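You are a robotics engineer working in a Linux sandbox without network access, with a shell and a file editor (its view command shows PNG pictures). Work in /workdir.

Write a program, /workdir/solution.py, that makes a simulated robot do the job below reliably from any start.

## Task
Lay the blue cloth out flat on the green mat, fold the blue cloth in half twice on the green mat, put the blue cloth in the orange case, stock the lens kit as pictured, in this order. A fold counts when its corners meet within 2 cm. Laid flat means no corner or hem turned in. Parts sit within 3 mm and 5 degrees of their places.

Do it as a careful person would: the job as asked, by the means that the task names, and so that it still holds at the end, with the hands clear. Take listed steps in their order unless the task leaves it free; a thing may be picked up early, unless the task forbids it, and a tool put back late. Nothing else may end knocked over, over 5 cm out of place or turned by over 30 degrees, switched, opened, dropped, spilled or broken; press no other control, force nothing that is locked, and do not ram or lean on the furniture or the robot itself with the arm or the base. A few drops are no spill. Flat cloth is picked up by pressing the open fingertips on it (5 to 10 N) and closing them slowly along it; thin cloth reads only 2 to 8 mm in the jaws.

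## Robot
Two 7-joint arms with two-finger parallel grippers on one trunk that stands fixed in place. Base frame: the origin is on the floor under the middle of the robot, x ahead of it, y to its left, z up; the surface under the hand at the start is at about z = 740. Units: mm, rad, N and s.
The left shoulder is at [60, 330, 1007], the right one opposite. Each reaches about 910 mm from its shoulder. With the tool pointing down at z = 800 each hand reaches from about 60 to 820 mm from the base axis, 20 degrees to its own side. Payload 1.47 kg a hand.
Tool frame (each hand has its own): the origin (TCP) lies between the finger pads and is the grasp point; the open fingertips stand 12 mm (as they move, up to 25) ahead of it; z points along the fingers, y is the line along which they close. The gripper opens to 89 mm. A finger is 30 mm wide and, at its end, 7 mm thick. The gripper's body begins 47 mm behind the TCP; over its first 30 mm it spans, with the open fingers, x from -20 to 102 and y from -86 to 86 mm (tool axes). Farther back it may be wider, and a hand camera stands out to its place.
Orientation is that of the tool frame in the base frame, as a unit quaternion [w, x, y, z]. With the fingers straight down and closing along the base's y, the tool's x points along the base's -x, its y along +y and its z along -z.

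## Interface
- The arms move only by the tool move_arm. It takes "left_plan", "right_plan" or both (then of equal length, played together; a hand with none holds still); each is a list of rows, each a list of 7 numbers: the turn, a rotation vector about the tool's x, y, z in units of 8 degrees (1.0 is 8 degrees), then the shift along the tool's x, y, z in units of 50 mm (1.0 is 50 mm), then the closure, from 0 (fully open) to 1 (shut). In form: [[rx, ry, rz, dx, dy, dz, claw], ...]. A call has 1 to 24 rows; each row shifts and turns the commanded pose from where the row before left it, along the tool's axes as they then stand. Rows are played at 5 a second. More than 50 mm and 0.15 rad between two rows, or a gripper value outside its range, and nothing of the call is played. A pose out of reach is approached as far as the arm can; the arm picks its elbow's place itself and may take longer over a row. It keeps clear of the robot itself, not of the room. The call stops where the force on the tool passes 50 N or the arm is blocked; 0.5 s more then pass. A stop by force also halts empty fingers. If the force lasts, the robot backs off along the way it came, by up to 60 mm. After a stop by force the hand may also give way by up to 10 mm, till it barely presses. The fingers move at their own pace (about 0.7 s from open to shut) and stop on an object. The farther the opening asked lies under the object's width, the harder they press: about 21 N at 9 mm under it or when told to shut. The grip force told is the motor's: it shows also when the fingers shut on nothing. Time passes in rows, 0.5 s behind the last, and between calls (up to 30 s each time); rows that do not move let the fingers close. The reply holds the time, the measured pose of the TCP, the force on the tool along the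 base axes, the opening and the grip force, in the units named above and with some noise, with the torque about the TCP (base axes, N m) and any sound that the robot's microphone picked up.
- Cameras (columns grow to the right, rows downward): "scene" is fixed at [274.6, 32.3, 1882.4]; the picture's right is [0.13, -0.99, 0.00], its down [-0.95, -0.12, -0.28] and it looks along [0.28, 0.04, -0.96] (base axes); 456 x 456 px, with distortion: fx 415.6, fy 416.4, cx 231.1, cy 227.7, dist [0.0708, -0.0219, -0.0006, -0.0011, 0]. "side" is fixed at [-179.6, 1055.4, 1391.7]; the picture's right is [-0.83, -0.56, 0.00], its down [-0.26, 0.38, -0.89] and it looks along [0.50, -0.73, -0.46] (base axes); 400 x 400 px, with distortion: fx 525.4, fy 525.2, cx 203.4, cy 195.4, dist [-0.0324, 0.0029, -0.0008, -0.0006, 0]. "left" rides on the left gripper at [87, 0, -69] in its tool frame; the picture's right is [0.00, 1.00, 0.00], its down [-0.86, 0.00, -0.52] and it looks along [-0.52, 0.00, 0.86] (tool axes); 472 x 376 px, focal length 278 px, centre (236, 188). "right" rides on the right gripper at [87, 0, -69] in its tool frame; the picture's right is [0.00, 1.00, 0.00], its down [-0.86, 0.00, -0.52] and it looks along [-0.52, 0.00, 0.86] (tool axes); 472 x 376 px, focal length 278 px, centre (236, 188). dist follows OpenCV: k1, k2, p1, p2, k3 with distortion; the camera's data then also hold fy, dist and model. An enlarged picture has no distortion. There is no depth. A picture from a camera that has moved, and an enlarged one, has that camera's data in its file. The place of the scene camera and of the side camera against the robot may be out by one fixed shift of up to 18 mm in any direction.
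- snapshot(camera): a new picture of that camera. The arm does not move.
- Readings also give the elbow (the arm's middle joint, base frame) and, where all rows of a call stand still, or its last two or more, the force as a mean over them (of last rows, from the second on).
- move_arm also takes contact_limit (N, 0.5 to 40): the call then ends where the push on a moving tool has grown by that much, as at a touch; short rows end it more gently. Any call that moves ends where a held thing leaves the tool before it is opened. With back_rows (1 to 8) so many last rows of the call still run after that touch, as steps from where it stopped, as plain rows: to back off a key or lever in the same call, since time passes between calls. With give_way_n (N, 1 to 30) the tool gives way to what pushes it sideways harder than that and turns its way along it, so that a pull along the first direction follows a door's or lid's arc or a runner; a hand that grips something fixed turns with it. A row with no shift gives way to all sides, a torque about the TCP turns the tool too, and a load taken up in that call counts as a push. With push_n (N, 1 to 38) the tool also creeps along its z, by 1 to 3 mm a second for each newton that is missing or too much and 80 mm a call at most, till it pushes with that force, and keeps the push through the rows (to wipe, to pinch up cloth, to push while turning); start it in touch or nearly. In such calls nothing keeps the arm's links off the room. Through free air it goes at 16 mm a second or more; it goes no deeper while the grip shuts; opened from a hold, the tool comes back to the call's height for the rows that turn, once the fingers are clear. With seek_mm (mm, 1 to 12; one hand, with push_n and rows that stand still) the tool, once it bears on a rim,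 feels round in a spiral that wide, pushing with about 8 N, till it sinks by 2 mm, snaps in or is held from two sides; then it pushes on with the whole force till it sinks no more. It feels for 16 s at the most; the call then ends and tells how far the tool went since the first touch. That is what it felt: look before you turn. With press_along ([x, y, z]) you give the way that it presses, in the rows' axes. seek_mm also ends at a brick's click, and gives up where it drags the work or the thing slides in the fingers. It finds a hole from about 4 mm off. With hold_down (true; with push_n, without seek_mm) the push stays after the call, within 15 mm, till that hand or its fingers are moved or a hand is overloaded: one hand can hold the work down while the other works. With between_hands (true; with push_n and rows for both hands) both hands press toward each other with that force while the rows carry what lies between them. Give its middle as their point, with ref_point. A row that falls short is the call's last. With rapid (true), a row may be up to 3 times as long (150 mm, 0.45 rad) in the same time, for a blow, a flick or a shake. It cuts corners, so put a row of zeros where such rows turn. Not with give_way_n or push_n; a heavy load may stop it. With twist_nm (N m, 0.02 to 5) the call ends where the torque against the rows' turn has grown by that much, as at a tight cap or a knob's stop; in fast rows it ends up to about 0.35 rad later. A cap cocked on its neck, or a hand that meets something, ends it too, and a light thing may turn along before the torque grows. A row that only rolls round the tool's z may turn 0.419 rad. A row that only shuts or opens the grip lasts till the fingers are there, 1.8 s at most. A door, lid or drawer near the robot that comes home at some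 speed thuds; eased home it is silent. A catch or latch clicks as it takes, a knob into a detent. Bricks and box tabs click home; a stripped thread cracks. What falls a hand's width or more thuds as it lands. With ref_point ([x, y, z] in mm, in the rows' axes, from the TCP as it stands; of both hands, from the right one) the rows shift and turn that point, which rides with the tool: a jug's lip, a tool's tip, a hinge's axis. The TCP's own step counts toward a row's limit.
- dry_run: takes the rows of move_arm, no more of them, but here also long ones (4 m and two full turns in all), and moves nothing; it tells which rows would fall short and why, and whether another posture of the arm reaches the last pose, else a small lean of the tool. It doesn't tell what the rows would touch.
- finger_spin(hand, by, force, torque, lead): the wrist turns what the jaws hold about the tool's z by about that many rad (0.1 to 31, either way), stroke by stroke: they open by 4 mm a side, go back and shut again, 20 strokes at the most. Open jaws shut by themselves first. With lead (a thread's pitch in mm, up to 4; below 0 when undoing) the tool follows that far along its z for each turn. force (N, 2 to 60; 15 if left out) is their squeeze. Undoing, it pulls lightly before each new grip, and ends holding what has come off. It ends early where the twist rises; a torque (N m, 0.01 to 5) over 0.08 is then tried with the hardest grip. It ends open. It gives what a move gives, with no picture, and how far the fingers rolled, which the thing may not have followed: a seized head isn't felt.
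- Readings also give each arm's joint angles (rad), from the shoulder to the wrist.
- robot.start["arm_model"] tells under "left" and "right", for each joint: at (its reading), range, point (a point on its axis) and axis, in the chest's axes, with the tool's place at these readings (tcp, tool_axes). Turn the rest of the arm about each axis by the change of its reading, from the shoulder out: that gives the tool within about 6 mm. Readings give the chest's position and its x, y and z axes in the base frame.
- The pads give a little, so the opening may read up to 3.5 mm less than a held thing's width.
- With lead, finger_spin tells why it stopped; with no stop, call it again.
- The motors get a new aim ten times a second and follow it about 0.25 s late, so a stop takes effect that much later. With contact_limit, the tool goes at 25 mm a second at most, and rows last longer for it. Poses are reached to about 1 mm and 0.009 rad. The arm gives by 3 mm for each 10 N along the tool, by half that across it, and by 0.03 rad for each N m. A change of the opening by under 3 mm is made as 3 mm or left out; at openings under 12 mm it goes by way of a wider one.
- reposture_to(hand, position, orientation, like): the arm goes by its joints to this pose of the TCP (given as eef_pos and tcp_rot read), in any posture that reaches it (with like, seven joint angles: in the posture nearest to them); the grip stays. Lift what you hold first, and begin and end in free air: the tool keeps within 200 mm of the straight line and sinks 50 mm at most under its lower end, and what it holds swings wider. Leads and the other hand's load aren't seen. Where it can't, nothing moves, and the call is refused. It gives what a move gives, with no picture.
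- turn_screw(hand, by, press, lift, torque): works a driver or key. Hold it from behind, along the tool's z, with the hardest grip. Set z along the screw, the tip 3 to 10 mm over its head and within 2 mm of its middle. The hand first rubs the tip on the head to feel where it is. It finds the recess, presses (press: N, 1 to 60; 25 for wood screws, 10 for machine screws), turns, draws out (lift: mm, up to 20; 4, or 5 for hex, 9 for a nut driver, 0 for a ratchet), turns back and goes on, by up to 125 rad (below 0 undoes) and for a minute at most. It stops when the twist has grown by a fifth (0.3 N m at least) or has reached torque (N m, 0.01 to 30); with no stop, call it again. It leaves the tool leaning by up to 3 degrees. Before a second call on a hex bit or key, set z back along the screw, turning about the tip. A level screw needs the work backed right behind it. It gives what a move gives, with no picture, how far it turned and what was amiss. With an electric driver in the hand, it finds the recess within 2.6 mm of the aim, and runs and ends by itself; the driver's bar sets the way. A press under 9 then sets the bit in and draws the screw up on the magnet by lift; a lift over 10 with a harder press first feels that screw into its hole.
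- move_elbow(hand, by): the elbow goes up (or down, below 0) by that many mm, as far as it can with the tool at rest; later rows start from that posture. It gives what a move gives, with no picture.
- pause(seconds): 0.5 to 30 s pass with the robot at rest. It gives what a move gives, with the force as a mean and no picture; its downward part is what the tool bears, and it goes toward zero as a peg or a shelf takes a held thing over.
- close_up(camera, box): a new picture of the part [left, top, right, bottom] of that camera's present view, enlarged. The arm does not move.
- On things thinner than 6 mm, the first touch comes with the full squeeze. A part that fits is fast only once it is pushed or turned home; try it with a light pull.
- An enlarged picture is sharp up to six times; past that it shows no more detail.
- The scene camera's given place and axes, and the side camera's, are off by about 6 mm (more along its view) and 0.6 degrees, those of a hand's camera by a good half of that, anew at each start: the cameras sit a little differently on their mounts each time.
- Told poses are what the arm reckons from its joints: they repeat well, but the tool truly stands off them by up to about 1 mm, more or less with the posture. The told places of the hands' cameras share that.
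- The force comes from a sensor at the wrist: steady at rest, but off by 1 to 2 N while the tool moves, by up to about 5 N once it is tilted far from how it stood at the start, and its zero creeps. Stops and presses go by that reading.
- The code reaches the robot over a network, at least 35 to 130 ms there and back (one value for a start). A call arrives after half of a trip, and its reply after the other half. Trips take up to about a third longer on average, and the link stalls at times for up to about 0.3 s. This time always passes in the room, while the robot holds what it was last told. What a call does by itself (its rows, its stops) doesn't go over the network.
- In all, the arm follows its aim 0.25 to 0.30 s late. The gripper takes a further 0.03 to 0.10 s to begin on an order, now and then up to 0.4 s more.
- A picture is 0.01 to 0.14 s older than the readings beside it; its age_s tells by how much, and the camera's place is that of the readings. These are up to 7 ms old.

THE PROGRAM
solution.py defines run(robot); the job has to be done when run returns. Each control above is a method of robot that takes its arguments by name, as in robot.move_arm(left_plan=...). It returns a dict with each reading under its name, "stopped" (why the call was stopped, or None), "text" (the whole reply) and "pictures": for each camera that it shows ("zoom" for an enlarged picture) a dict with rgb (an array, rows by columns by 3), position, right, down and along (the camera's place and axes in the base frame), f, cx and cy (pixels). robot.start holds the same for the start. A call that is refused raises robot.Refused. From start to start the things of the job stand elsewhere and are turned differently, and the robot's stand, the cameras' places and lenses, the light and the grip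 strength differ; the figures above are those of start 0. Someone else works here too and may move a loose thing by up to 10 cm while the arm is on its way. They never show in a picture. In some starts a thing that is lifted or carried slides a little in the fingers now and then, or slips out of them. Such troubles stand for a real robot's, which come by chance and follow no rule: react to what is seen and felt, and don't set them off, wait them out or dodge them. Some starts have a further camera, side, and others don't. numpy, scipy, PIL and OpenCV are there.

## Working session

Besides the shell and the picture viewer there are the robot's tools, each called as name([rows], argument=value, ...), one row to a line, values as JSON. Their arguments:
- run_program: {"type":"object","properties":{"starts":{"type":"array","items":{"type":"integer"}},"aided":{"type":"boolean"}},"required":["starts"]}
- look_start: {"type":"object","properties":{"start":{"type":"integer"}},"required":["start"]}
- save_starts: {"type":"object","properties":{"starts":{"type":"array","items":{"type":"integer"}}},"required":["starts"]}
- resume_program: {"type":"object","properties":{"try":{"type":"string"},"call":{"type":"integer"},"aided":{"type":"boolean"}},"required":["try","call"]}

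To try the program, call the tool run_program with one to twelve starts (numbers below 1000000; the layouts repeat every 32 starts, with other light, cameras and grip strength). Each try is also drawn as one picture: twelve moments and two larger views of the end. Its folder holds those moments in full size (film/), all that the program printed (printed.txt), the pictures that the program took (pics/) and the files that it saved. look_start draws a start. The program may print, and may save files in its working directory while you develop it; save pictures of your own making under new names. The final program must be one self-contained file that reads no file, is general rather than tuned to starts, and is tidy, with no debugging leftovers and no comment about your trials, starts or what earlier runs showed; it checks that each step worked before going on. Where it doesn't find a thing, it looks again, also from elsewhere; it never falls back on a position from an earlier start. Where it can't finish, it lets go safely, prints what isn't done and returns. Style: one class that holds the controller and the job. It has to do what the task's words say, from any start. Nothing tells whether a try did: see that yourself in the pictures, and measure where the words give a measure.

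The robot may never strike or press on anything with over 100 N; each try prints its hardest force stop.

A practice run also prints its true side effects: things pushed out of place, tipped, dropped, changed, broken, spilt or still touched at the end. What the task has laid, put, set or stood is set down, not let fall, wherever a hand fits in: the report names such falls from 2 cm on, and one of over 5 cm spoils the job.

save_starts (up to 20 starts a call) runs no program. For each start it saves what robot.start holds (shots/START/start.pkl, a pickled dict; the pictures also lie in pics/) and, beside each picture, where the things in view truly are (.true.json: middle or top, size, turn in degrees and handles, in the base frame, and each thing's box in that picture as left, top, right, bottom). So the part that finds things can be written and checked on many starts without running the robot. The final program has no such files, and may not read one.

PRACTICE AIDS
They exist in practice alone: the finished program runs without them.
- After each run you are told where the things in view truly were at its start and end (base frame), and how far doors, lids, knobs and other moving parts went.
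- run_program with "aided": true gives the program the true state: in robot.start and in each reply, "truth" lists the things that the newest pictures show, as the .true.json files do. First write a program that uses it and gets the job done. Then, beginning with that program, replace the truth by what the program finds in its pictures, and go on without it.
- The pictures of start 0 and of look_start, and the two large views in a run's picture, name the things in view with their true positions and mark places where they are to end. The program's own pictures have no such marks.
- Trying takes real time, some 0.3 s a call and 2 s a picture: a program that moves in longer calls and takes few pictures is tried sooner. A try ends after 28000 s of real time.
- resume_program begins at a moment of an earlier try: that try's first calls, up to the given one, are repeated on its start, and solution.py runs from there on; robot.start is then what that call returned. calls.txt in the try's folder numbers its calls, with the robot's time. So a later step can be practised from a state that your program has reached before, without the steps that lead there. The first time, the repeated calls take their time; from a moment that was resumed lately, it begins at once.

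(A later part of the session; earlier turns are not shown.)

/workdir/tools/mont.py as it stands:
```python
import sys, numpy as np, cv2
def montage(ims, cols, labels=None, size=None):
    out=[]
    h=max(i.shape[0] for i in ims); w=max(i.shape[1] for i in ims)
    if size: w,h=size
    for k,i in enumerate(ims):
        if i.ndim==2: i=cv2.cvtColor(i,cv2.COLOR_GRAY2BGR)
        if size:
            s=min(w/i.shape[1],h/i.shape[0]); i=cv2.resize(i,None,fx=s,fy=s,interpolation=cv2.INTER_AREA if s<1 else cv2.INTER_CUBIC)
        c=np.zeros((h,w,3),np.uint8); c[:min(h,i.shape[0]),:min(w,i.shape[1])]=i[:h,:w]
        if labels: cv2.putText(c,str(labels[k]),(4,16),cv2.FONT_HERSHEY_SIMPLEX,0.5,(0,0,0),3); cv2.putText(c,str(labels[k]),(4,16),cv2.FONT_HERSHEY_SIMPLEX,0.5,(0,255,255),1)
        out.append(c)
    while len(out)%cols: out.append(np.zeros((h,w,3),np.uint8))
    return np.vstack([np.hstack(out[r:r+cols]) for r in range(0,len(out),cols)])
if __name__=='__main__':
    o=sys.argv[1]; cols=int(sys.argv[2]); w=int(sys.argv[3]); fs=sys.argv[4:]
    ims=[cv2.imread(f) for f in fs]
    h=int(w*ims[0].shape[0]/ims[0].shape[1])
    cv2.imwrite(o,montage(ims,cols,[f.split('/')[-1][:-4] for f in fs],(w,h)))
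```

```bash
cd /workdir; cat src/c_kit.py src/g_parts.py
```

```text
# ---------------------------------------------------------------------------------- the kit

# Colours against that of the mat: the logarithms of red/green, blue/green and brightness, and their leeway.
GREEN = (0.0, 0.0, -0.1), (0.10, 0.10, 0.6)
BLUE = (-0.19, 0.62, -0.2), (0.2, 0.22, 0.8)
ORANGE = (0.97, -0.38, -0.2), (0.2, 0.28, 0.5)
GREY = (0.29, 0.26, -0.2), (0.1, 0.08, 0.35)
WHITE = (0.32, 0.20, 0.62), (0.08, 0.06, 0.33)
CREAM = (0.33, 0.09, 0.58), (0.08, 0.06, 0.33)
GLASS = (0.15, 0.24, 0.48), (0.08, 0.07, 0.33)
TEAL = (-0.48, 0.23, -0.07), (0.22, 0.10, 0.33)
DARK_TEAL = (-0.5, 0.13, -0.7), (0.28, 0.13, 0.6)
BROWN = (0.48, -0.2, -0.9), (0.25, 0.22, 0.5)
YELLOW = (0.43, -0.8, -0.4), (0.14, 0.38, 0.6)
RED = (1.0, -0.03, -0.9), (0.3, 0.17, 0.5)
BLACK = (0.15, 0.1, -1.4), (0.2, 0.2, 0.4)

CASE_HALF = (140.0, 100.0)
CASE_FLOOR = 4.0
FOAM_TOP = 24.5
COMPARTMENT = -38.5
HOLE_ROW = 98.2
CARRY = 100.0


@dataclass(frozen=True)
class Part:
    """A round part that stands upright, and its hole in the foam."""
    name: str
    height: float
    radius: float
    top_radius: float
    grip_height: float
    top: tuple
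    body: tuple
    hole: float
    hole_radius: float


PARTS = (Part("lens fluid bottle", 75.7, 16.0, 9.1, 42.0, WHITE, BROWN, 72.6, 17.0),
         Part("swab tube", 81.5, 13.5, 13.5, 72.0, WHITE, YELLOW, 33.6, 14.0),
         Part("tissue pot", 45.7, 19.5, 19.5, 41.0, TEAL, DARK_TEAL, -8.2, 20.0),
         Part("pen torch", 63.6, 9.5, 9.3, 55.0, CREAM, RED, -46.2, 9.9),
         Part("pocket microscope", 48.3, 12.5, 10.1, 42.0, GLASS, BLACK, -77.1, 11.4))


def find_mount(picture):
    """How a hand's camera truly sits, from the outline of the open fingers; None if that does not show."""
    edges = [((15.3, 51.9, 8), (15.3, 51.9, -4)), ((15.3, 47.2, 10.3), (15.3, 50.9, 10.3)),
             ((11, 44.35, 10.45), (-11, 44.35, 10.45)), ((-14.15, 44.35, 6), (-14.15, 44.35, -18))]
    fingers = np.concatenate([strokes(np.linspace(*edge, 14) * [1, side, 1]) for edge in edges for side in (1, -1)])
    fingers, view = (fingers - CAMERA_IN_TOOL) @ CAMERA_AXES, View(picture)

    def outline(mount):
        return view.eye + (fingers - mount[:3]) @ Rotation.from_rotvec(mount[3:], degrees=True).as_matrix() @ view.axes.T

    shifts = grid([0, 0, 0], [13.5, 13.5, 12], [1.5, 1.5, 3])
    shift = shifts[view.likeliest(view.eye + (fingers[::3] - shifts[:, None, None]) @ view.axes.T)]
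    mount, share = view.fit(outline, np.r_[shift, 0, 0, 0], np.repeat([5, 0.2], 3), (6, 4, 2.5, 2))
    return mount if share > 0.7 else None


def find_green(picture):
    """The colour in which a picture shows the mat; None if it shows too little of it."""
    pixels = picture["rgb"].reshape(-1, 3).astype(float)
    r, g, b = pixels.T
    mat = (g > 1.12 * r) & (g > 1.05 * b) & (g > 40)
    return np.median(pixels[mat], 0) if mat.mean() > 0.08 else None


def find_part(view, part, middle, half, base=0.0):
    """Where a part stands in this view, on a level `base` above the table, and how sure that is."""
    step = 1.0 if np.max(half) < 200 else 1.5
    top = view.plan(middle, half, TABLE + base + part.height, step)
    foot = view.plan(middle, half, TABLE + base + 22, step)
    like_top = top.match(part.top)
    filled = top.mean_round(like_top, 0.8 * part.top_radius)
    body = np.clip(foot.mean_round(foot.match(part.body), part.radius + 2) / 0.2, 0, 1)
    score = filled * (1 + 0.5 * body) - top.mean_round(like_top, part.top_radius + 4, part.top_radius + 1)
    score = cv2.GaussianBlur(score, (0, 0), 1.0)
    return top.points(score == score.max())[0], float(score.max())


def fit_part(view, part, point, base=0.0):
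    """The exact place of a part from the rim of its top; None if no such rim shows there."""
    scale = view.focal / np.linalg.norm(view.eye - [*point, TABLE + base + part.height])
    point, share = view.fit(lambda centre: strokes(circle(centre, TABLE + base + part.height, part.top_radius)),
                            point, np.full(2, 3.0), np.maximum(np.array([1.8, 1.2, 0.8]) * scale, 1.5))
    return point if share > 0.45 else None


def find_case(view, middle, half):
    """The case's frame, with the foam at its front end, and how sure that is."""
    plan = view.plan(middle, np.add(half, 200), TABLE + FOAM_TOP, 1.5)
    orange, grey = plan.match(ORANGE), plan.match(GREY)
    holes = [np.concatenate([circle((HOLE_ROW, part.hole), 0, part.hole_radius + more, 5)[1:, :2] for part in PARTS]) for more in (-3, 3)]
    signs = [(orange, border(Frame(np.array([COMPARTMENT, 0]), 0).corners(93, 90), 7)),
             (-orange - grey / 2, border(Frame(np.zeros(2), 0).corners(*np.add(CASE_HALF, 5)), 7)),
             (grey - orange, grid([HOLE_ROW, 0], [33, 88], [66, 22])), (-grey / 2, holes[0]), (grey / 2, holes[1])]
    places, angles, step = grid(middle, np.broadcast_to(half, 2), (9, 9)), np.arange(-180, 180, 6), 9.0
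    share = plan.sample(cv2.blur(orange, (130, 130)), places)
    places = places[share >= 0.25 * share.max()]
    for _ in range(3):
        scores = np.zeros((len(angles), len(places)))
        for layer, spots in signs:
            layers = cv2.GaussianBlur(np.dstack([layer, plan.seen.astype(np.float32)]), (0, 0), 0.7 + step / 4)
            for score, angle in zip(scores, angles):
                total, seen = plan.sample(layers, places[:, None] + Frame(np.zeros(2), angle).at(*spots.T)).mean(1).T
                score += total / np.maximum(seen, 0.4)
        angle, place = np.unravel_index(np.argmax(scores), scores.shape)
        case, step = Frame(places[place], float(angles[angle])), step / 3
        places, angles = grid(case.centre, (5 * step, 5 * step), (step, step)), case.angle + np.arange(-5, 6) * step / 1.5
    return case, float(scores.max())


def fit_hole(view, part, point):
    """The exact place of a part's empty hole, from its rim and the edge of its floor; None if it does not show."""
    rim, floor = (strokes(circle((0, 0), TABLE + level, part.hole_radius)) for level in (FOAM_TOP, CASE_FLOOR))
    through = view.on_level(view.project(floor.mean(1) + [*point, 0]), TABLE + FOAM_TOP)
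    edges = np.concatenate([rim, floor[np.linalg.norm(through - point, axis=1) < part.hole_radius - 2]])
    places = grid([*point, 0], [10, 10, 0], [0.8, 0.8, 1])
    guess = places[view.likeliest(edges + places[:, None, None]), :2]
    point, share = view.fit(lambda centre: edges + [*centre, 0], guess, np.full(2, 2.0), (5, 4))
    return point if share > 0.6 else None
    # ------------------------------------------------------------------------------ the parts

    def others(self, part):
        """The rims of the parts other than this one."""
        return np.concatenate([circle(point, 0, other.radius, 12)[:, :2] for other, point in self.parts.items() if other != part])

    def grip_yaw(self, part, point, tilt):
        """The yaw that leaves the fingers most room round a part."""
        rims = np.vstack([self.others(part), border(self.case.corners(*CASE_HALF), 20)])
        outward = azimuth("right", point)

        def merit(yaw):
            room = Frame(point, yaw).outside(rims, 17 + tilt / 2, part.radius + 26).min()
            reach = reach_margin("right", grip_pose(point, CARRY + part.grip_height, yaw, tilt))
            return min(room, 15) + min(reach, 20) - 0.03 * abs(yaw - outward)

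        return max(outward + np.arange(-90, 91, 10), key=merit)

    def hover(self, part, point, yaw, tilt):
        """Bring the right hand to the height at which it carries a part, above a point."""
        pose = grip_pose(point, CARRY + part.grip_height, yaw, tilt)
        self.move(right=[self.raised("right", tip_of(pose)[2] - TABLE), pose])

    def locate(self, part, tilt):
        """Hover over a part and find its exact place; tell the yaw to take it with."""
        for _ in range(5):
            aim = self.parts[part]
            yaw = self.grip_yaw(part, aim, tilt)
            self.opening["right"] = FULL_OPENING
            self.hover(part, aim, yaw, tilt)
            point, score = find_part(self.picture("right"), part, aim, 120)
            if score < (0.6 if dist(point, aim) < 15 else 0.95):
                self.search_part(part)
                continue
            self.parts[part] = point
            if dist(point, aim) < 15:
                exact = fit_part(self.zoom("right", point, part.height), part, point)
                self.parts[part] = point if exact is None else exact
                return yaw
        raise Trouble(f"the {part.name} is not where it seemed to be")

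    def holds(self, part):
        return self.opening["right"] == 0 and -9 < self.width("right") - 2 * part.radius < 3

    def check_part(self, part):
        if not self.holds(part):
            raise Trouble(f"the {part.name} is not in the fingers")

    def pick(self, part, tilt):
        """Take a standing part with the right hand and lift it."""
        yaw = self.locate(part, tilt)
        point = self.parts[part]
        self.opening["right"] = 2 * part.radius + 22
        self.move(step=20, right=grip_pose(point, part.height + 25, yaw, tilt))
        if self.feel("right", grip_pose(point, part.grip_height, yaw, tilt), 4):
            raise Trouble(f"the fingers met something at the {part.name}")
        self.set_jaws(right=0)
        self.check_part(part)
        self.move(step=25, right=lifted(self.pose("right"), CARRY))
        return yaw

    def bring(self, part, point, yaw, tilt):
        self.move(step=30, right=grip_pose(point, CARRY + part.grip_height, yaw, tilt))
        self.check_part(part)

    def release(self, part):
        """Open the fingers a little and lift them off a part."""
        self.set_jaws(right=2 * part.radius + 14)
        pose = self.pose("right")
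        self.move(step=20, right=lifted(pose, max(TABLE + CARRY + part.grip_height - tip_of(pose)[2] - 12, 0)))

    def stand(self, part, point, yaw, tilt):
        """Set the held part down on the mat."""
        self.bring(part, point, yaw, tilt)
        self.move(step=20, right=grip_pose(point, part.grip_height + 30, yaw, tilt))
        self.feel("right", grip_pose(point, part.grip_height - 8, yaw, tilt), 3)
        self.parts[part] = point
        self.release(part)

    def free_spot(self, part, cloth):
        """A place on the mat where a part is in nothing's way."""
        spots = grid(self.mat(0).mean(0) - [150, 0], (120, (self.left_edge - self.right_edge) / 2 - 30), (10, 10))
        spots = spots[[reach_margin("right", grip_pose(spot, CARRY + part.grip_height, 0, 0)) > 20 for spot in spots]]
        rooms = [self.out_of_the_way(spots, cloth), gaps(spots, self.others(part)) - 40, gaps(spots, self.obstacles) - 45,
                 self.case.outside(spots, *CASE_HALF) - 45, spots[:, 0] - self.front - 25, spots[:, 1] - self.right_edge - 25]
        return spots[np.argmax(np.min(rooms, 0))]

    def make_room(self, cloth):
        """Stand aside the parts that are in the cloth's way."""
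        def stand_aside(part):
            tilt = self.lean_for("right", azimuth("right", self.parts[part]), self.parts[part], height=CARRY + part.grip_height)[0]
            self.pick(part, tilt)
            spot = self.free_spot(part, cloth)
            self.stand(part, spot, self.grip_yaw(part, spot, tilt), tilt)

        for part in sorted(PARTS, key=lambda part: self.out_of_the_way(self.parts[part], cloth)):
            if self.out_of_the_way(self.parts[part], cloth) < 0:
                self.persist(f"Moving the {part.name} aside", 4, lambda: stand_aside(part), lambda: self.release(part))
        self.park("right")

    def hole(self, part):
        return self.case.at(HOLE_ROW, part.hole)

    def sight_hole(self, part, yaw, tilt):
        """Bring the held part over its hole and find the hole's exact place; tell the yaw to set it in with."""
        for _ in range(4):
            yaw, hole = nearest(self.case.angle + 90, yaw, 180), self.hole(part)
            self.bring(part, hole, yaw, tilt)
            exact = fit_hole(self.zoom("right", hole, FOAM_TOP), part, hole)
            if exact is not None:
                self.case = Frame(self.case.centre + exact - hole, self.case.angle)
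                return yaw
            self.move(step=30, right=self.raised("right", 280))
            case, score = find_case(self.picture("right"), self.case.centre, 130)
            if score > 1.2:
                self.case = case
        raise Trouble(f"the hole for the {part.name} is not to be seen")

    def sink(self, part, yaw, tilt):
        """Lower the held part into its hole, tapping round that place where it meets the foam.

        A part that has slid in the fingers lands early in the hole too: a tap beside the hole tells which it was.
        """
        rings = [radius * heading(angle) for radius, step in ((0, 360), (1.3, 60), (2.5, 30)) for angle in range(0, 360, step)]
        foam, clear = 0.0, FOAM_TOP + 26
        for offset in [rings[0], 8 * self.case.ahead, *rings]:
            floor = grip_pose(self.hole(part) + offset, CASE_FLOOR + part.grip_height, yaw, tilt)
            self.move(step=15, right=[lifted(self.pose("right"), floor[2] + clear - self.pose("right")[2]), lifted(floor, clear)])
            self.feel("right", lifted(floor, -4), 2.5, step=4)
            self.check_part(part)
            level = self.pose("right")[2] - floor[2]
            if level < max(foam - 14, 5):
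                return
            foam, clear = max(foam, level), max(foam, level) + (5 if foam else 26)
        raise Trouble(f"the {part.name} does not go into its hole")

    def seat(self, part):
        """Take a part and set it into its hole in the foam."""
        hole, height = self.hole(part), CARRY + part.grip_height
        yaw = nearest(self.case.angle + 90, azimuth("right", hole), 180)
        tilt = max(self.lean_for("right", azimuth("right", self.parts[part]), self.parts[part], height=height)[0],
                   self.lean_for("right", yaw, hole, height=height)[0])
        self.pick(part, tilt)
        self.sink(part, self.sight_hole(part, yaw, tilt), tilt)
        self.parts[part] = self.hole(part)
        self.release(part)
        self.check_seat(part)

    def check_seat(self, part):
        view = self.zoom("right", self.hole(part), CASE_FLOOR + part.height)
        point, score = find_part(view, part, self.hole(part), 20, CASE_FLOOR)
        if score < 0.5 or dist(point, self.hole(part)) > 4.5:
            raise Trouble(f"the {part.name} does not sit in its hole")

    def stock(self):
        for part in PARTS:
            self.persist(f"Stocking the {part.name}", 4, lambda: self.seat(part), lambda: self.release(part))
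        self.park("right")

    def persist(self, step, tries, attempt, tidy):
        """Try a step till it works, tidying up after each try that does not."""
        for _ in range(tries):
            try:
                return attempt()
            except Trouble as trouble:
                self.tell(f"{step}: {trouble}.")
                tidy()
        raise Trouble(f"{step} did not work")
```

```bash
cd /workdir; cat tools/dev.py tools/lib.py tools/mk.sh exp.py tools/exp_kit.py; cat tools/lg.sh tools/v.sh tools/pm.sh
```

```text
# ---- development harness
import time as _time
np.set_printoptions(precision=1,suppress=True,linewidth=220)
def _rect(c,size,yaw): return Frame(np.array(c[:2],float),yaw).corners(size[0]/2,size[1]/2)
class Dev(Job):
    def __init__(s,robot):
        super().__init__(robot); s.f=open('log.txt','w'); s.T={}; s.n=0; s.shots=0; s.t0=_time.time(); s.upd(robot.start)
        if 'left_eef_pos' not in s.state: s.act('pause',seconds=.5)
        for h in HANDS:
            if s.width(h)<12: s.opening[h]=0
            elif s.width(h)<85: s.opening[h]=s.width(h)
    def upd(s,r):
        for x in r.get('truth',[]) or []: s.T[x['name']]=x
    def log(s,*a): print(*a,file=s.f,flush=True)
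    def act(s,control,**k):
        r=super().act(control,**k); s.n+=1; s.upd(r)
        import sys; fr=sys._getframe(1); names=[]
        while fr and len(names)<9:
            if fr.f_code.co_name not in('<lambda>','play','travel','act','run','<module>','<listcomp>','<dictcomp>') and 'self' in fr.f_locals and isinstance(fr.f_locals['self'],Job): names.append(fr.f_code.co_name)
            fr=fr.f_back
        if control=='pause': pass
        elif 'left_eef_pos' in r:
            hs=[h for h in HANDS if h+'_plan' in k or k.get('hand')==h]
            s.log(s.n,'t%.0f'%r['time'],'<'.join(names[:3]),*['%s%s F%s w%.1f'%(h[0].upper(),np.round(np.r_[tip_of(s.pose(h))-[0,0,740],s.pose(h)[3:]]).astype(int).tolist(),np.round(r[h+'_contact_force']).astype(int).tolist(),r[h+'_width']) for h in hs],(r['stopped'] or '')[:100],*__import__('re').findall(r'[^\n.]*short[^\n]{0,140}',r['text'])[:1])
        else:
            c=[x for x in r.get('truth',[]) or [] if x['name']=='blue cloth']
            s.log(s.n,control,*([np.array(c[0]['own_corners']).astype(int).tolist(),c[0]['lies_open'],c[0]['top_z']] if c else []))
        return r
    def sink(s,part,yaw,tilt):
        t=s.T[part.name]; g=s.pose('right')[:3]+13*s.axes('right')[:,2]; c=s.T['lens kit case']; F=Frame(g[:2],yaw)
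        s.log('## inhand',part.name,F.local(t['centre']),'z %.1f'%(t['foot_top_z'][0]+part.grip_height-g[2]),'tilt',t['tilt'],'hole err',F.local(s.hole(part))-F.local(Frame(np.array(c['centre'][:2]),c['yaw']).at(HOLE_ROW,part.hole)))
        n=s.n
        try: super().sink(part,yaw,tilt)
        finally: s.taps.append((s.n-n)//2); s.log('## taps',(s.n-n)//2)
    taps=[]
    story=[]
    def tell(s,t): s.log('## TELL',t); s.story.append('!')
    def note(s,*a): s.log('## note',*[round(x,1) if isinstance(x,float) else x for x in a])
    def look_at_cloth(s):
        cl=super().look_at_cloth(); t=s.T.get('blue cloth')
        if t:
            g=tgaps(s); b=cl.box(); s.last=(t['lies_open'],g)
            s.log('## LOOK open %.2f gaps'%t['lies_open'],g,'sides',sides(cl),'gap %.0f'%gaps(border(b,30),cl.outline).max(),'area %.2f'%(cl.area/9e4),[k for k in range(3) if cl.is_folded(k)],'top',t['top_z']-740)
            s.story.append('%d'%(t['lies_open']*100) if g[1]>45 else '[%d]'%g[1] if g[-1]>70 else '[[%d]]'%g[-1])
            if g[1]<45:
                F=cl.frame(s.SLANT); C=np.array(t['own_corners']); s.log('## corners',np.round(np.c_[F.local(C),C[:,2]-740]).astype(int).tolist(),F,'case',s.packing_way().local(F.centre))
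            if g[1]<45: s.keep('fold',cl=cl.outline,truth=t,view=s.zoomed(cl))
        return cl
    def zoomed(s,cl): return None
    kept=[]
    def keep(s,name,**k):
        import pickle; s.kept.append((name,s.n,k)); pickle.dump(s.kept,open('kept.pkl','wb'))
    def save(s,name,im): s.shots+=1; cv2.imwrite('v%02d_%d_%s.jpg'%(s.shots,s.n,name),im)
    def show(s,cl,name):
        im=cl.plan.rgb[:,:,::-1].copy(); im=np.clip(im*(150/max(np.percentile(im,90),1)),0,255).astype(np.uint8)
        P=lambda p:tuple(int(round(v)) for v in cl.plan.pixels(p))
        if 'blue cloth' in s.T:
            for t in s.T['blue cloth']['own_corners']: cv2.circle(im,P(t),6,(255,255,255),1)
        if s.work: cv2.polylines(im,[np.array([P(p) for p in s.work.corners(150,150)])],True,(90,90,90),1)
        for c in cl.corners[:4]:
            for e,L in zip(c.edges,c.lengths): cv2.line(im,P(c.point),P(c.point+e*min(L,40)),(0,255,255),1)
        H,W=im.shape[:2]; im=np.ascontiguousarray(im.transpose(1,0,2)[::-1,::-1])
        for c in cl.corners[:4]:
            x,y=P(c.point-c.inward*20); cv2.putText(im,'%.1f'%c.doubt,(H-y-14,W-x+5),cv2.FONT_HERSHEY_SIMPLEX,.6,(0,0,0),2)
        if 'blue cloth' in s.T: cv2.putText(im,'%.2f'%s.T['blue cloth']['lies_open'],(5,W-10),cv2.FONT_HERSHEY_SIMPLEX,1,(255,255,255),2)
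        s.save(name,im)
    def true_layout(s):
        T=s.T; m=T['green mat']; M=_rect(m['top'],m['size'],m['yaw']); c=T['lens kit case']; s.case=Frame(np.array(c['centre'][:2]),c['yaw'])
        s.front,s.right_edge,s.left_edge=M[:,0].min(),M[:,1].min(),M[:,1].max()
        l=T.get('leaflet',{'centre':[m['top'][0]+205,m['top'][1]-200],'size':[420,193],'yaw':-90})
        s.obstacles=np.vstack([border(_rect(l['centre'],l['size'],l['yaw']),30),border(s.case.corners(*CASE_HALF),20)])
        s.parts={p:np.array(T[p.name]['centre'][:2]) for p in PARTS if p.name in T}
        s.work=s.choose_work_place(); s.brink=s.choose_brink(); s.log('work',s.work,s.brink)
_dev=[]
_init=Cloth.__init__
def _traced(self,*a,**k):
    _init(self,*a,**k)
    if _dev:
        import sys; _dev[0].show(self,sys._getframe(2).f_code.co_name[:12])
Cloth.__init__=_traced
def dev(robot):
    j=Dev(robot); _dev.append(j); return j
def resumed(robot):
    j=dev(robot); j.cameras={h:(np.zeros(6),np.array([92.,120,95])) for h in HANDS}; j.act('snapshot',camera='scene'); j.true_layout(); return j

def _story(name,letter):
    old=getattr(Job,name)
    def new(s,*a,**k):
        if hasattr(s,'story'): s.story.append(letter); s.log('## '+name)
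        return old(s,*a,**k)
    setattr(Job,name,new)
for _n,_l in dict(draw_out='D',lay_away='A',lay_toward='T',drag='g',fold_once='F',fold_again='G',put_in_case='C').items(): _story(_n,_l)
def guarded(j,f):
    try: f()
    except Exception as e:
        import traceback; j.log(traceback.format_exc()); j.story.append(repr(e))
    print(' '.join(j.story),'%.0fs'%(_time.time()-j.t0))
def tgaps(j):
    C=np.array(j.T['blue cloth']['own_corners']); return sorted(int(np.linalg.norm(C[a]-C[b])) for a in range(4) for b in range(a))
def sides(cl): b=cl.box(); return np.round([dist(b[0],b[1]),dist(b[1],b[2])]).tolist()
def side(j): j.act('close_up',camera='side',box=getattr(j,"sb",[20,110,220,310]))
def cl_loc(j,name,F):
    j.act('snapshot',camera='scene'); C=np.array(j.T['blue cloth']['own_corners']); L=np.c_[F.local(C),C[:,2]-740]
    j.log('##',name,np.round(L-[*L.mean(0)[:2],0]).astype(int).tolist(),'mean',L.mean(0)[:2].round(),'max',tgaps(j)[-1],'top',j.T['blue cloth']['top_z']-740); return tgaps(j)[-1]
def dry_path(j,hand,poses):
    p,ax=j.pose(hand)[:3],j.axes(hand); rows=[]
    for P in poses:
        new=tool_axes(*P[3:]); rows.append(j.row(hand,Rotation.from_matrix(ax.T@new).as_rotvec(),ax.T@(P[:3]-p))); p,ax=P[:3],new
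    return j.robot.dry_run(**{hand+'_plan':rows})
def slide_test(j,tilt,depth,stations,way,hand='right',pics=False,lean=0):
    cloth=j.look_at_cloth(); piece=cloth.frame(j.spine_side); j.park('left')
    j.move(right=j.way_to(hand,tip_pose(piece.at(30,0),130,piece.angle+90,tilt))); below=j.cloth_below(hand)
    spine=piece.at(below.edge(piece,0,FAR,0),np.mean([below.edge(piece,1,sign,30) for sign in (1,-1)]))
    g=[cl_loc(j,'before',piece)]; j.scoop(hand,spine,-piece.ahead,depth,tilt); g.append(cl_loc(j,'scooped',piece))
    if pics: side(j)
    for a,s,h,*r in stations:
        j.move(step=15,right=tip_pose(way.at(a,s),h,way.angle+90,tilt,*r)); g.append(cl_loc(j,'at %d'%a,way))
        if pics: side(j)
    j.slip_off(hand); j.put_cloth_down(); g.append(cl_loc(j,'free',way)); j.story.append(str(g))
    if pics: side(j)
    j.cloth_place=way.at(a-50,s); j.spine_side=way.angle
def rel(j,F):
    j.act('snapshot',camera='scene'); L=F.local(np.array(j.T['blue cloth']['own_corners']))
    return '(%d,%d|%d)'%(*np.round((L[1]+L[2]-L[0]-L[3])/2),tgaps(j)[-1])
def slide_rel(j,tilt,depth,moves,hand='right'):
    cloth=j.look_at_cloth(); piece=cloth.frame(j.spine_side); j.park('left')
    j.move(right=j.way_to(hand,tip_pose(piece.at(30,0),130,piece.angle+90,tilt))); below=j.cloth_below(hand)
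    spine=piece.at(below.edge(piece,0,FAR,0),np.mean([below.edge(piece,1,sign,30) for sign in (1,-1)]))
    g=[rel(j,piece)]; j.scoop(hand,spine,-piece.ahead,depth,tilt); g.append('s'+rel(j,piece)); p=spine-depth*piece.ahead; F=Frame(p,-90)
    for legs in moves:
        j.move(step=15,right=[tip_pose(F.at(a,s),h,t,tilt) for a,s,h,t in legs]); g.append(rel(j,Frame(p,legs[-1][3]-90)))
    j.slip_off(hand); j.put_cloth_down(); g.append('f'+rel(j,F)); j.log('## RES',tilt,depth,*g)
    j.cloth_place=F.at(legs[-1][0]-50,legs[-1][1]); j.spine_side=-90
def corner_carry(j,dest,side_,L=None,pics=True):
    B=j.brink; j.clamp_overhang(side_); g=[cl_loc(j,'clamped',B)]; P=Frame(B.at(1,side_),0); d=np.array([1,-1])/2**.5
    def R(F,u,h,t,r=33): return tip_pose(F.at(*(u*d)),h,F.angle-90,t,r)
    j.move(step=15,right=[R(P,0,25,0),R(P,40,100,20),R(P,110,180,35,20),R(P,150,240,40,15)]); g.append(cl_loc(j,'hang',B)); side(j)
    j.move(step=25,right=R(dest,185,240,40,15)); side(j)
    j.move(step=15,right=[R(dest,185,195,40,15),R(dest,130,160,35,22)]); side(j)
    j.move(step=15,right=[R(dest,60,95,20,30),R(dest,15,35,5),R(dest,0,12,0)]); g.append(cl_loc(j,'laid',B)); side(j)
    j.slip_off('right'); j.put_cloth_down(); g.append(cl_loc(j,'free',B)); side(j); j.story.append(str(g)); j.cloth_place=dest.at(70,-70); j.look_at_cloth()
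def tow(start,angle,h0,pts,L=114):
    out=[]; p=np.array([*start,h0],float)
    for q in pts:
        q=np.array(q,float); n=int(np.linalg.norm(q-p)/14)+1; d=(q-p)/n; leg=[]
        for i in range(n):
            p=p+d; angle+=np.degrees(d[:2]@heading(angle+90)/L); leg.append((p[:2],p[2],angle))
        out.append(leg)
    return out
def tow_rel(j,tilt,depth,pts,hand='right',L=114,pics=False):
    cloth=j.look_at_cloth(); piece=cloth.frame(j.spine_side); j.park('left')
    j.move(right=j.way_to(hand,tip_pose(piece.at(30,0),130,piece.angle+90,tilt))); below=j.cloth_below(hand)
    spine=piece.at(below.edge(piece,0,FAR,0),np.mean([below.edge(piece,1,sign,30) for sign in (1,-1)]))
    g=[rel(j,piece)]; j.scoop(hand,spine,-piece.ahead,depth,tilt); g.append('s'+rel(j,piece)); p=spine-depth*piece.ahead
    for leg in tow(p,piece.angle,25,pts,L):
        j.move(step=16,right=[tip_pose(q,h,a+90,tilt) for q,h,a in leg]); F=Frame(leg[-1][0],leg[-1][2]); g.append('%d'%F.angle+rel(j,F)+'%d'%F.local(np.array(j.T['blue cloth']['own_corners']).mean(0))[1])
        if pics: side(j)
    j.slip_off(hand); j.put_cloth_down(); g.append('f'+rel(j,F)); j.log('## RES',tilt,depth,*g)
    if pics: side(j)
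    j.cloth_place=F.at(-50,0); j.spine_side=F.angle
#!/bin/bash
cd /workdir; cat src/[a-y]_*.py tools/dev.py tools/lib.py ${1:-exp.py} > solution.py; python3 -c "import ast;ast.parse(open('solution.py').read())"
def run(robot):
    j=resumed(robot); j.cloth_place=np.array([460.,140]); j.spine_side=-104; j.sb=[90,70,310,290]
    def f():
        tow_rel(j,14,34,[(520,80,12),(650,30,12),(660,-20,42),(650,-90,42),(650,-150,14)],pics=True)
        W=j.packing_way()
        tow_rel(j,0,34,[(*W.at(-190,0),12),(*W.at(-130,0),42),(*W.at(-59,0),42),(*W.at(11,0),25),(*W.at(55,0),14)],pics=True)
    guarded(j,f)
def run(robot):
    j=dev(robot); out=[]
    def err(p): return '%.1f'%dist(j.parts[p],j.T[p.name]['centre']) if p.name in j.T else '?'
    try:
        for h in HANDS: j.take_easy_posture(h)
        for h in HANDS: j.calibrate(h)
        cloth=j.survey(); m=j.T['green mat']; M=_rect(m['top'],m['size'],m['yaw'])
        out.append(['%.0f'%v for v in (j.front-M[:,0].min(),j.right_edge-M[:,1].min(),j.left_edge-M[:,1].max())]); out.append([err(p) for p in PARTS])
        j.work=j.choose_work_place(); j.brink=j.choose_brink(); j.log(j.work,j.brink,j.cameras)
        im=np.full((640,1400,3),255,np.uint8); P=lambda p:np.round(np.stack([700-np.asarray(p)[...,1],900-np.asarray(p)[...,0]],-1)).astype(np.int32)
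        cv2.polylines(im,[P(j.mat(0)),P(j.work.corners(150,150)),P(cloth.outline)],True,(0,150,0),3)
        for p in P(j.obstacles): cv2.circle(im,tuple(map(int,p)),4,(0,0,255),-1)
        j.save('map',im)
        j.make_room(cloth); j.log('## room made')
        j.stock(); j.act('snapshot',camera='scene')
        c=j.T['lens kit case']; C=Frame(np.array(c['centre'][:2]),c['yaw'])
        out.append(j.taps); j.log([(np.round(C.local(j.T[p.name]['centre'])-[HOLE_ROW,p.hole]).astype(int).tolist(),int(j.T[p.name]['foot_top_z'][0]-740),j.T[p.name]['tilt']) for p in PARTS if p.name in j.T])
    except Exception as e:
        import traceback; j.log(traceback.format_exc()); out.append(repr(e))
    print(str(out).replace("'","").replace(' ',''),'%.0f'%(_time.time()-j.t0))
#!/bin/bash
cd /workdir; cat $(ls -d runs/* | tail -1)/log.txt | grep -v -E "snapshot|close_up|touch_down|^work" | cut -c1-${1:-130}
#!/bin/bash
# v.sh cols width nper [regex] [run]: montage of dev pictures of the last run
cd /workdir; N=${5:-$(ls runs | tail -1 | cut -d_ -f1)}
python3 - "$N" "$@" <<'P'
import sys,glob,re; sys.path.insert(0,'tools')
from mont import *
N,cols,w,per=sys.argv[1],*map(int,sys.argv[2:5]); pat=sys.argv[5] if len(sys.argv)>5 else ''
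ims=[];L=[]
for d in sorted(glob.glob(f'runs/{N}_*'),key=lambda d:int(re.findall(r'start(\d+)',d)[0])):
    fs=[f for f in sorted(glob.glob(d+'/v[0-9]*.jpg')) if re.search(pat,f)]
    if not fs and pat: continue
    if per>0: fs=fs[:per]
    if per<0: fs=fs[per:]
    for f in fs: ims.append(cv2.imread(f)); L.append(d.split('_')[-1][5:]+':'+f.split('/')[-1][4:-4])
    for k in range(abs(per)-len(fs)): ims.append(np.zeros((9,9,3),np.uint8)); L.append('')
cv2.imwrite('view/a.png',montage(ims,cols,L,(w,w)))
P
#!/bin/bash
# pm.sh cols width regex [last n]: montage of the last pictures of the last run folder
cd /workdir; python3 - "$@" <<'P'
import sys,glob,re; sys.path.insert(0,'tools')
from mont import *
d=sorted(glob.glob('runs/*'))[-1]
cols,w,pat=int(sys.argv[1]),int(sys.argv[2]),sys.argv[3]; n=int(sys.argv[4]) if len(sys.argv)>4 else 99
fs=[f for f in sorted(glob.glob(d+'/pics/*.png')) if re.search(pat,f.split('/')[-1]) and not f.split('/')[-1].startswith('000')][-n:]
cv2.imwrite('view/a.png',montage([cv2.imread(f) for f in fs],cols,[f.split('/')[-1] for f in fs],(w,int(w*.8))))
P
```

```bash
cd /workdir; cat tools/t_slide.py tools/data.py; grep RES runs/075*/log.txt; python3 tools/t_slide.py; ls view
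```

```text
import sys,time; sys.path.insert(0,'/workdir/tools')
from data import *
import layouts
S=source(); globals().update(S); exec(open('/workdir/tools/dev.py').read())
class R: start={}
ims=[]
for s in range(32):
    j=Job(R); j.T=T=layouts.things(s); j.log=lambda *a:None; Dev.true_layout(j)
    k=.36; im=np.full((220,400,3),255,np.uint8)
    P=lambda p:np.round(np.stack([180-np.asarray(p)[...,1]*k,220-(np.asarray(p)[...,0]-280)*k],-1)).astype(np.int32)
    cv2.fillPoly(im,[P(j.mat(0))],(170,220,170))
    for p in P(j.obstacles): cv2.circle(im,tuple(map(int,p)),1,(0,100,255),-1)
    st=j.strip_place(j.brink); strip=Frame(st.at(75,0),st.angle); piece=Frame(st.at(75,75),st.angle-90); way=j.packing_way()
    wall=-way.local(j.case.corners(*CASE_HALF))[:,0].min(); stage=Frame(way.at(-wall-130,0),way.angle)
    for F,a,b,c in ((strip,75,150,(255,0,255)),(piece,75,75,(255,0,0)),(stage,75,75,(255,0,0)),(way,75,75,(255,160,0))): cv2.polylines(im,[P(F.corners(a,b))],True,c)
    room=min(Frame(piece.centre+t*(stage.centre-piece.centre),piece.angle+t*(stage.angle-piece.angle)).outside(j.obstacles,75,75).min() for t in np.linspace(0,1,20))
    tl={h:j.tilt_through(h,way,0,[(-wall-89,8,0),(-wall-29,42,0),(55,14,0)],0) for h in HANDS}
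    print(s,int(j.front),'c %d'%j.brink.centre[1],'strip room %d'%strip.outside(j.obstacles,75,150).min(),'way',way.centre.round(),'%d'%way.angle,'wall %d'%wall,'move',piece.local(stage.centre).round(),'room %d'%room,tl)
    ims.append(im)
out(ims,4,list(range(32)))
import pickle,glob,re,sys,numpy as np,cv2
sys.path.insert(0,'/workdir/tools')
from mont import montage
np.set_printoptions(precision=1,suppress=True,linewidth=200)
def load(run='052'):
    return {int(re.findall(r'start(\d+)',f)[0]):pickle.load(open(f,'rb'))['pics'] for f in sorted(glob.glob(f'/workdir/runs/{run}_*/data.pkl'))}
def bgr(p): return np.ascontiguousarray((p['rgb'] if isinstance(p,dict) else p)[:,:,::-1])
def out(ims,cols,labels=None,size=None): cv2.imwrite('/workdir/view/a.png',montage(ims,cols,labels,size))
def source(*parts):
    ns={}; exec(compile(''.join(open(f).read() for f in sorted(glob.glob('/workdir/src/[a-y]_*.py'))),'src','exec'),ns); return ns
PARTS=('lens fluid bottle','swab tube','tissue pot','pen torch','pocket microscope')
## RES 14 34 (4,-5|10) s(11,-7|16) -69(16,-6|21)-81 -35(18,-2|22)-91 -50(18,-3|22)-83 -72(17,-3|22)-79 -79(19,-3|24)-80 f(18,-4|23)
## RES 0 34 (18,-6|23) s(18,-2|22) -74(21,-2|27)-62 -84(21,-3|28)-61 -90(19,-5|31)-67 -94(22,-7|31)-62 -95(24,-5|34)-58 f(23,-6|33)
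0 365 c 85 strip room 40 way [ 631. -132.] -93 wall 101 move [ -6. 189.] room 54 {'left': 22, 'right': 0}
1 415 c 115 strip room 38 way [ 690. -176.] -79 wall 100 move [ 83. 163.] room 55 {'left': 40, 'right': 0}
2 415 c 85 strip room 69 way [ 708. -131.] -95 wall 101 move [-15. 223.] room 32 {'left': 40, 'right': 22}
3 365 c 125 strip room 30 way [ 629. -233.] -76 wall 178 move [ 87. 121.] room 55 {'left': 40, 'right': 0}
4 415 c 85 strip room 60 way [ 678. -203.] -97 wall 101 move [ 61. 219.] room 53 {'left': 40, 'right': 4}
5 315 c 85 strip room 125 way [ 594. -306.] -99 wall 101 move [157. 268.] room 17 {'left': 40, 'right': 0}
6 415 c 85 strip room 56 way [ 700. -164.] -85 wall 101 move [ 29. 184.] room 54 {'left': 40, 'right': 6}
7 465 c 85 strip room 91 way [ 735. -339.] -94 wall 178 move [118. 234.] room 46 {'left': 40, 'right': 12}
8 365 c 165 strip room 37 way [ 621. -122.] -76 wall 100 move [ 89. 133.] room 54 {'left': 30, 'right': 0}
9 415 c 85 strip room 48 way [ 697. -147.] -84 wall 101 move [ 15. 173.] room 54 {'left': 40, 'right': 6}
10 365 c 85 strip room 66 way [ 606. -228.] -110 wall 178 move [ 14. 264.] room -18 {'left': 32, 'right': 12}
11 415 c 85 strip room 84 way [ 715. -155.] -97 wall 101 move [  6. 243.] room 10 {'left': 40, 'right': 22}
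12 365 c 85 strip room 119 way [ 633. -300.] -86 wall 101 move [164. 205.] room 54 {'left': 40, 'right': 0}
13 315 c 85 strip room 53 way [ 573. -203.] -95 wall 101 move [ 64. 207.] room 54 {'left': 28, 'right': 0}
14 365 c 85 strip room 265 way [ 654. -460.] -98 wall 101 move [304. 311.] room 14 {'left': 40, 'right': 0}
15 365 c 85 strip room 64 way [ 660. -157.] -85 wall 101 move [ 20. 192.] room 54 {'left': 40, 'right': 0}
16 315 c 85 strip room 104 way [ 602. -234.] -105 wall 101 move [ 84. 282.] room 0 {'left': 36, 'right': 0}
17 365 c 85 strip room 33 way [ 655. -213.] -78 wall 178 move [ 17. 141.] room 55 {'left': 40, 'right': 0}
18 365 c 85 strip room 83 way [ 655. -191.] -97 wall 101 move [ 43. 242.] room 21 {'left': 40, 'right': 0}
19 415 c 225 strip room 36 way [ 623. -103.] -95 wall 101 move [114. 168.] room 55 {'left': 14, 'right': 4}
20 365 c 135 strip room 30 way [609. -70.] -102 wall 101 move [-16. 201.] room 24 {'left': 0, 'right': 16}
21 415 c 235 strip room 35 way [663. -57.] -79 wall 101 move [ 89. 136.] room 55 {'left': 20, 'right': 10}
22 315 c 85 strip room 57 way [ 596. -282.] -85 wall 178 move [ 72. 184.] room 55 {'left': 40, 'right': 0}
23 365 c 85 strip room 54 way [ 648. -141.] -89 wall 101 move [  2. 192.] room 54 {'left': 32, 'right': 0}
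24 315 c 85 strip room 89 way [ 615. -201.] -92 wall 101 move [ 53. 235.] room 35 {'left': 40, 'right': 0}
25 365 c 85 strip room 32 way [ 618. -172.] -89 wall 101 move [ 40. 171.] room 54 {'left': 34, 'right': 0}
26 415 c 85 strip room 75 way [ 708. -301.] -85 wall 178 move [ 88. 200.] room 55 {'left': 40, 'right': 0}
27 315 c 85 strip room 37 way [ 577. -138.] -92 wall 101 move [  2. 183.] room 55 {'left': 12, 'right': 0}
28 415 c 155 strip room 61 way [713. -42.] -89 wall 101 move [-30. 200.] room 54 {'left': 26, 'right': 36}
29 415 c 85 strip room 41 way [ 708. -220.] -80 wall 178 move [ 19. 155.] room 54 {'left': 40, 'right': 2}
30 365 c 85 strip room 126 way [ 640. -309.] -91 wall 101 move [165. 232.] room 55 {'left': 40, 'right': 0}
31 365 c 185 strip room 50 way [642. -14.] -95 wall 101 move [-27. 204.] room 50 {'left': 0, 'right': 32}
a.png
sc0.png
sc1.png
sc2.png
```

View /workdir/view/a.png

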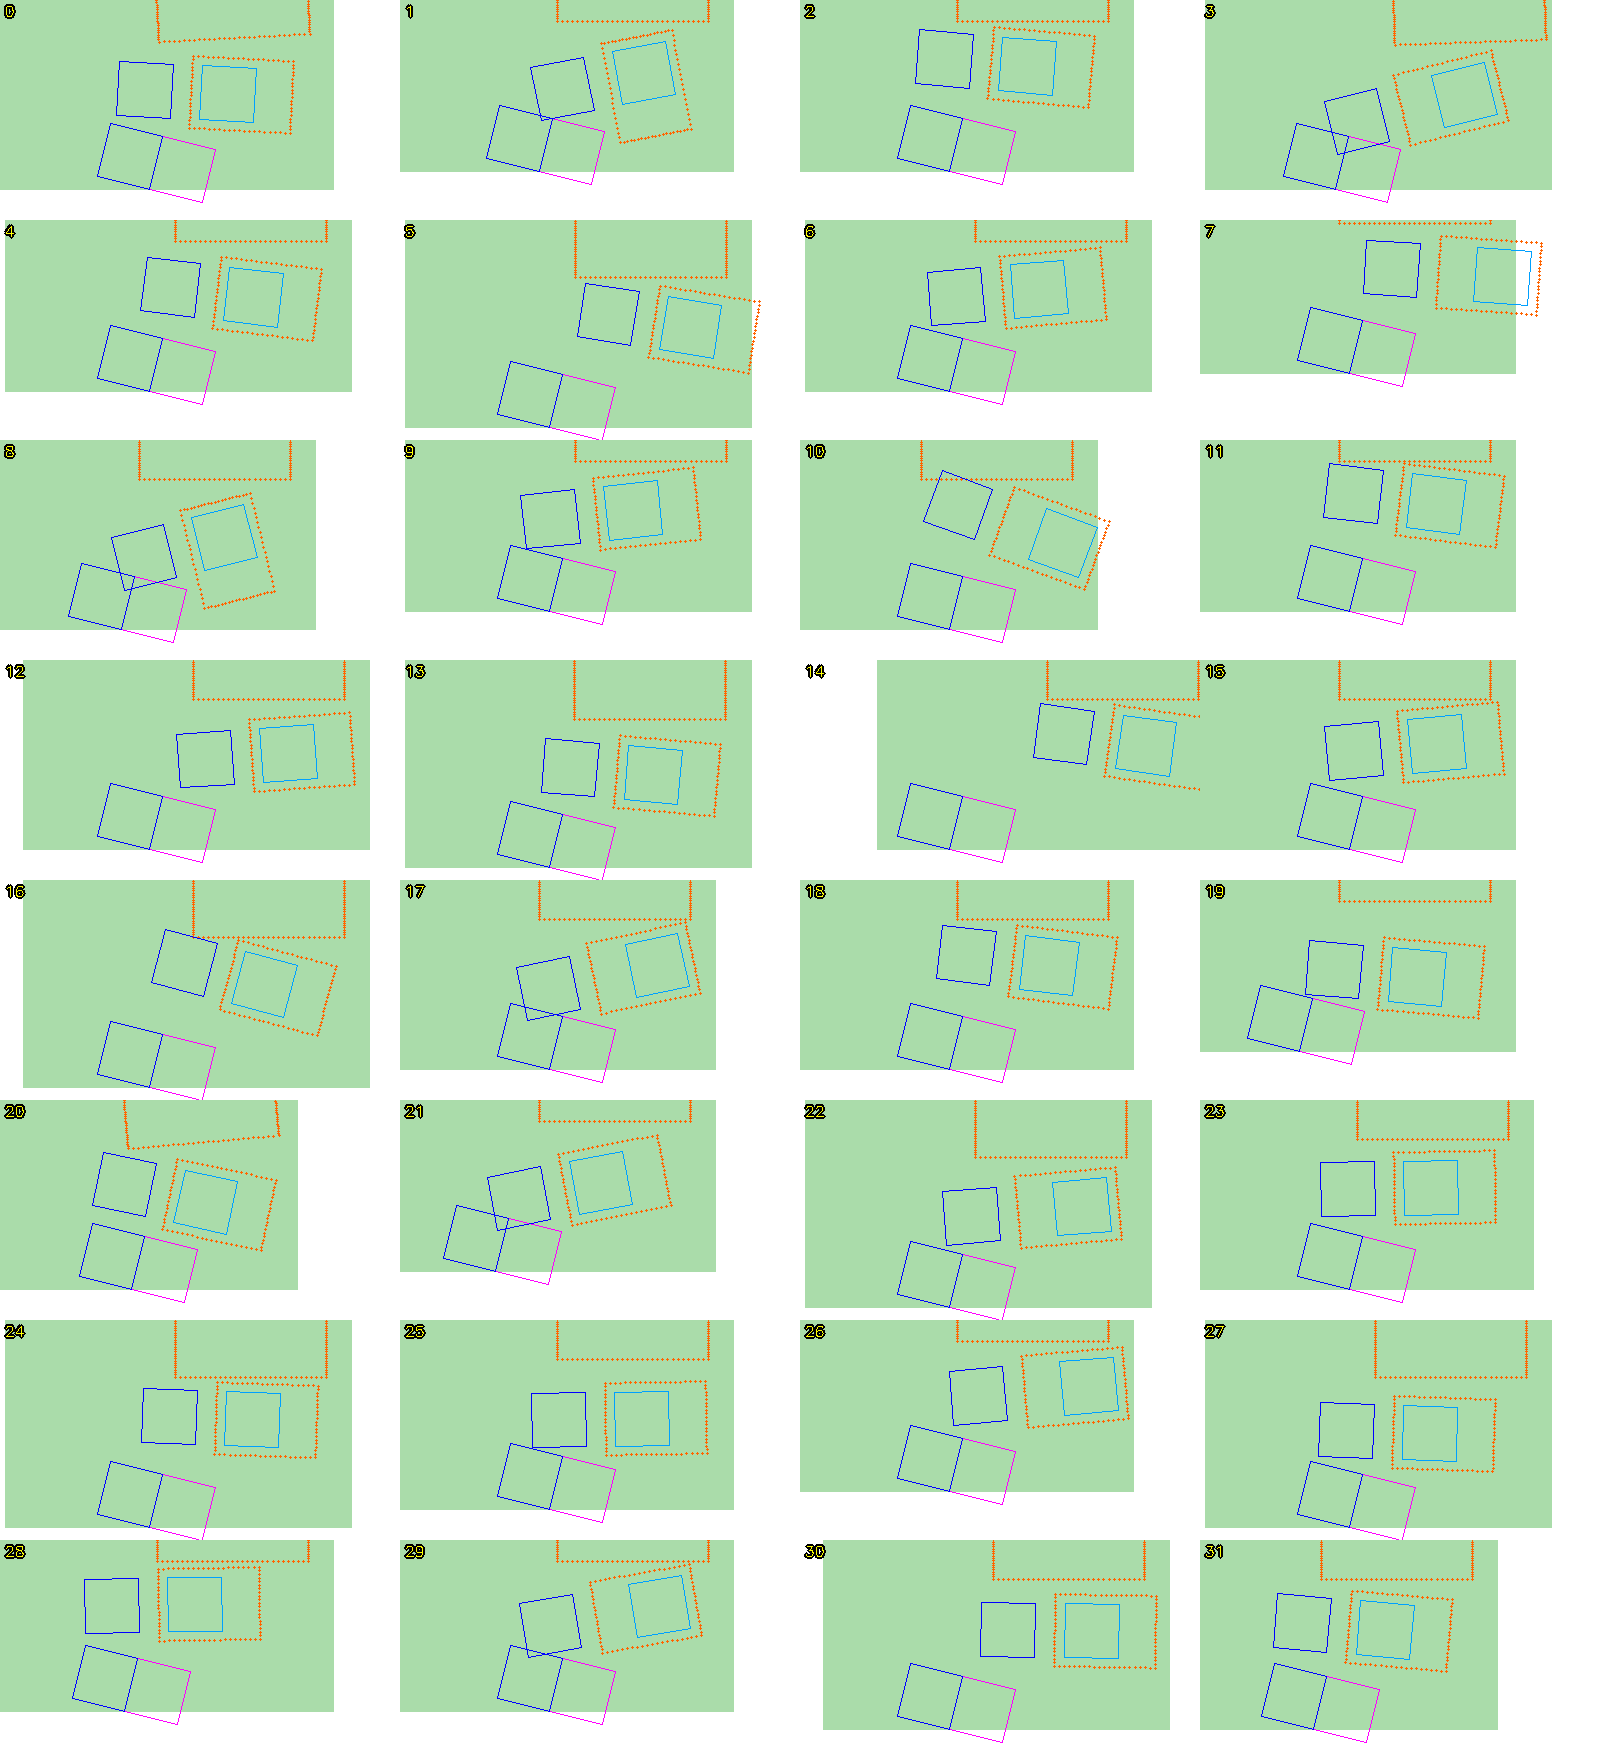

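```bash
cd /workdir; grep -n -E "^##|fold_again|measure" runs/071*/log.txt | cut -c1-220 | head -40; head -3 runs/071*/calls.txt; wc -l runs/071*/calls.txt; ls runs | tail -8
```

```text
7:## note Frame(centre=array([359.3,  85. ]), angle=0)
11:## LOOK open 1.00 gaps [291, 292, 292, 294, 412, 413] sides [298.0, 297.0] gap 8 area 0.96 [0] top 7.0
12:## fold_once
30:## LOOK open 0.51 gaps [1, 5, 292, 292, 293, 293] sides [150.0, 298.0] gap 6 area 0.49 [1] top 7.0
31:## corners [[-72, 148, 1], [-74, -146, -3], [-69, -146, 0], [-73, 147, 2]] Frame(centre=array([448. ,  68.3]), angle=-13.806335015218679) case [-494.3 -277.8]
32:## fold_again
33:30 t282 move<measure_strip<fold_again L[496, 56, 149, -14, 0, 0] F[0, 0, 0] w88.8 
35:## note Frame(centre=array([518.5,  50.2]), angle=-13.749934614857722) -148.0 -147.4 -21.6
36:33 t285 move<fold_again<pack_cloth L[533, -16, 190, -14, 0, 0] F[0, 0, 0] w88.8 
37:34 t289 move<clamp_overhang<fold_again R[358, -49, 31, -90, 0, 33] F[0, 0, 0] w79.9 
38:35 t292 move<clamp_overhang<fold_again R[391, -50, -8, -90, 0, 33] F[0, 0, 0] w79.9 
39:36 t294 move<clamp_overhang<fold_again R[394, -48, 24, -90, 0, 33] F[0, 0, 0] w79.9 
40:37 t297 clamp_overhang<fold_again<pack_cloth R[362, -49, 5, -90, 0, 33] F[2, 0, 6] w2.9 
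43:40 t305 pinch<scoop<fold_again L[469, -64, 1, -14, 0, 3] F[-5, -3, 7] w6.0 
45:42 t312 move<fold_again<pack_cloth L[515, 121, 67, -14, 0, -25] F[-2, 0, 0] w1.7 R[400, 149, 60, 26, 25, -20] F[2, -1, 0] w1.9 
46:43 t314 move<fold_again<pack_cloth L[527, 172, 14, -14, 0, -30] F[-4, 1, 0] w1.7 R[426, 211, 12, 76, 0, -33] F[4, -2, 1] w2.4 
47:44 t316 set_jaws<slip_off<fold_again L[527, 174, 14, -14, 0, -30] F[0, -1, 0] w23.5 R[427, 211, 12, 76, 0, -33] F[0, 0, 1] w24.0 
48:45 t318 move<slip_off<fold_again L[535, 193, 54, -14, 0, -30] F[0, -1, 0] w23.5 R[400, 218, 50, 76, 0, -33] F[0, 0, 0] w24.0 
53:## LOOK open 0.26 gaps [1, 5, 6, 7, 8, 10] sides [152.0, 148.0] gap 6 area 0.25 [2] top 20.0
54:## corners [[-71, 72, 1], [-77, 69, 9], [-76, 67, 2], [-72, 71, 2]] Frame(centre=array([461.7, 141.3]), angle=-17.381262861938623) case [-568.5 -274.5]
55:## put_in_case
70:## LOOK open 0.27 gaps [1, 2, 18, 18, 18, 18] sides [147.0, 159.0] gap 7 area 0.25 [2] top 22.0
71:## corners [[-70, 75, 5], [-66, 58, 9], [-64, 58, 7], [-71, 75, 6]] Frame(centre=array([ 653.4, -451.1]), angle=-5.958467445856648) case [-8.5 -2.2]
1 3.5 s reposture_to
2 7.4 s reposture_to
3 7.5 s snapshot
143 runs/071_start14/calls.txt
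068_start14
069_start14
070_start14
071_start14
072_start14
073_start14
074_start14
075_start14
```

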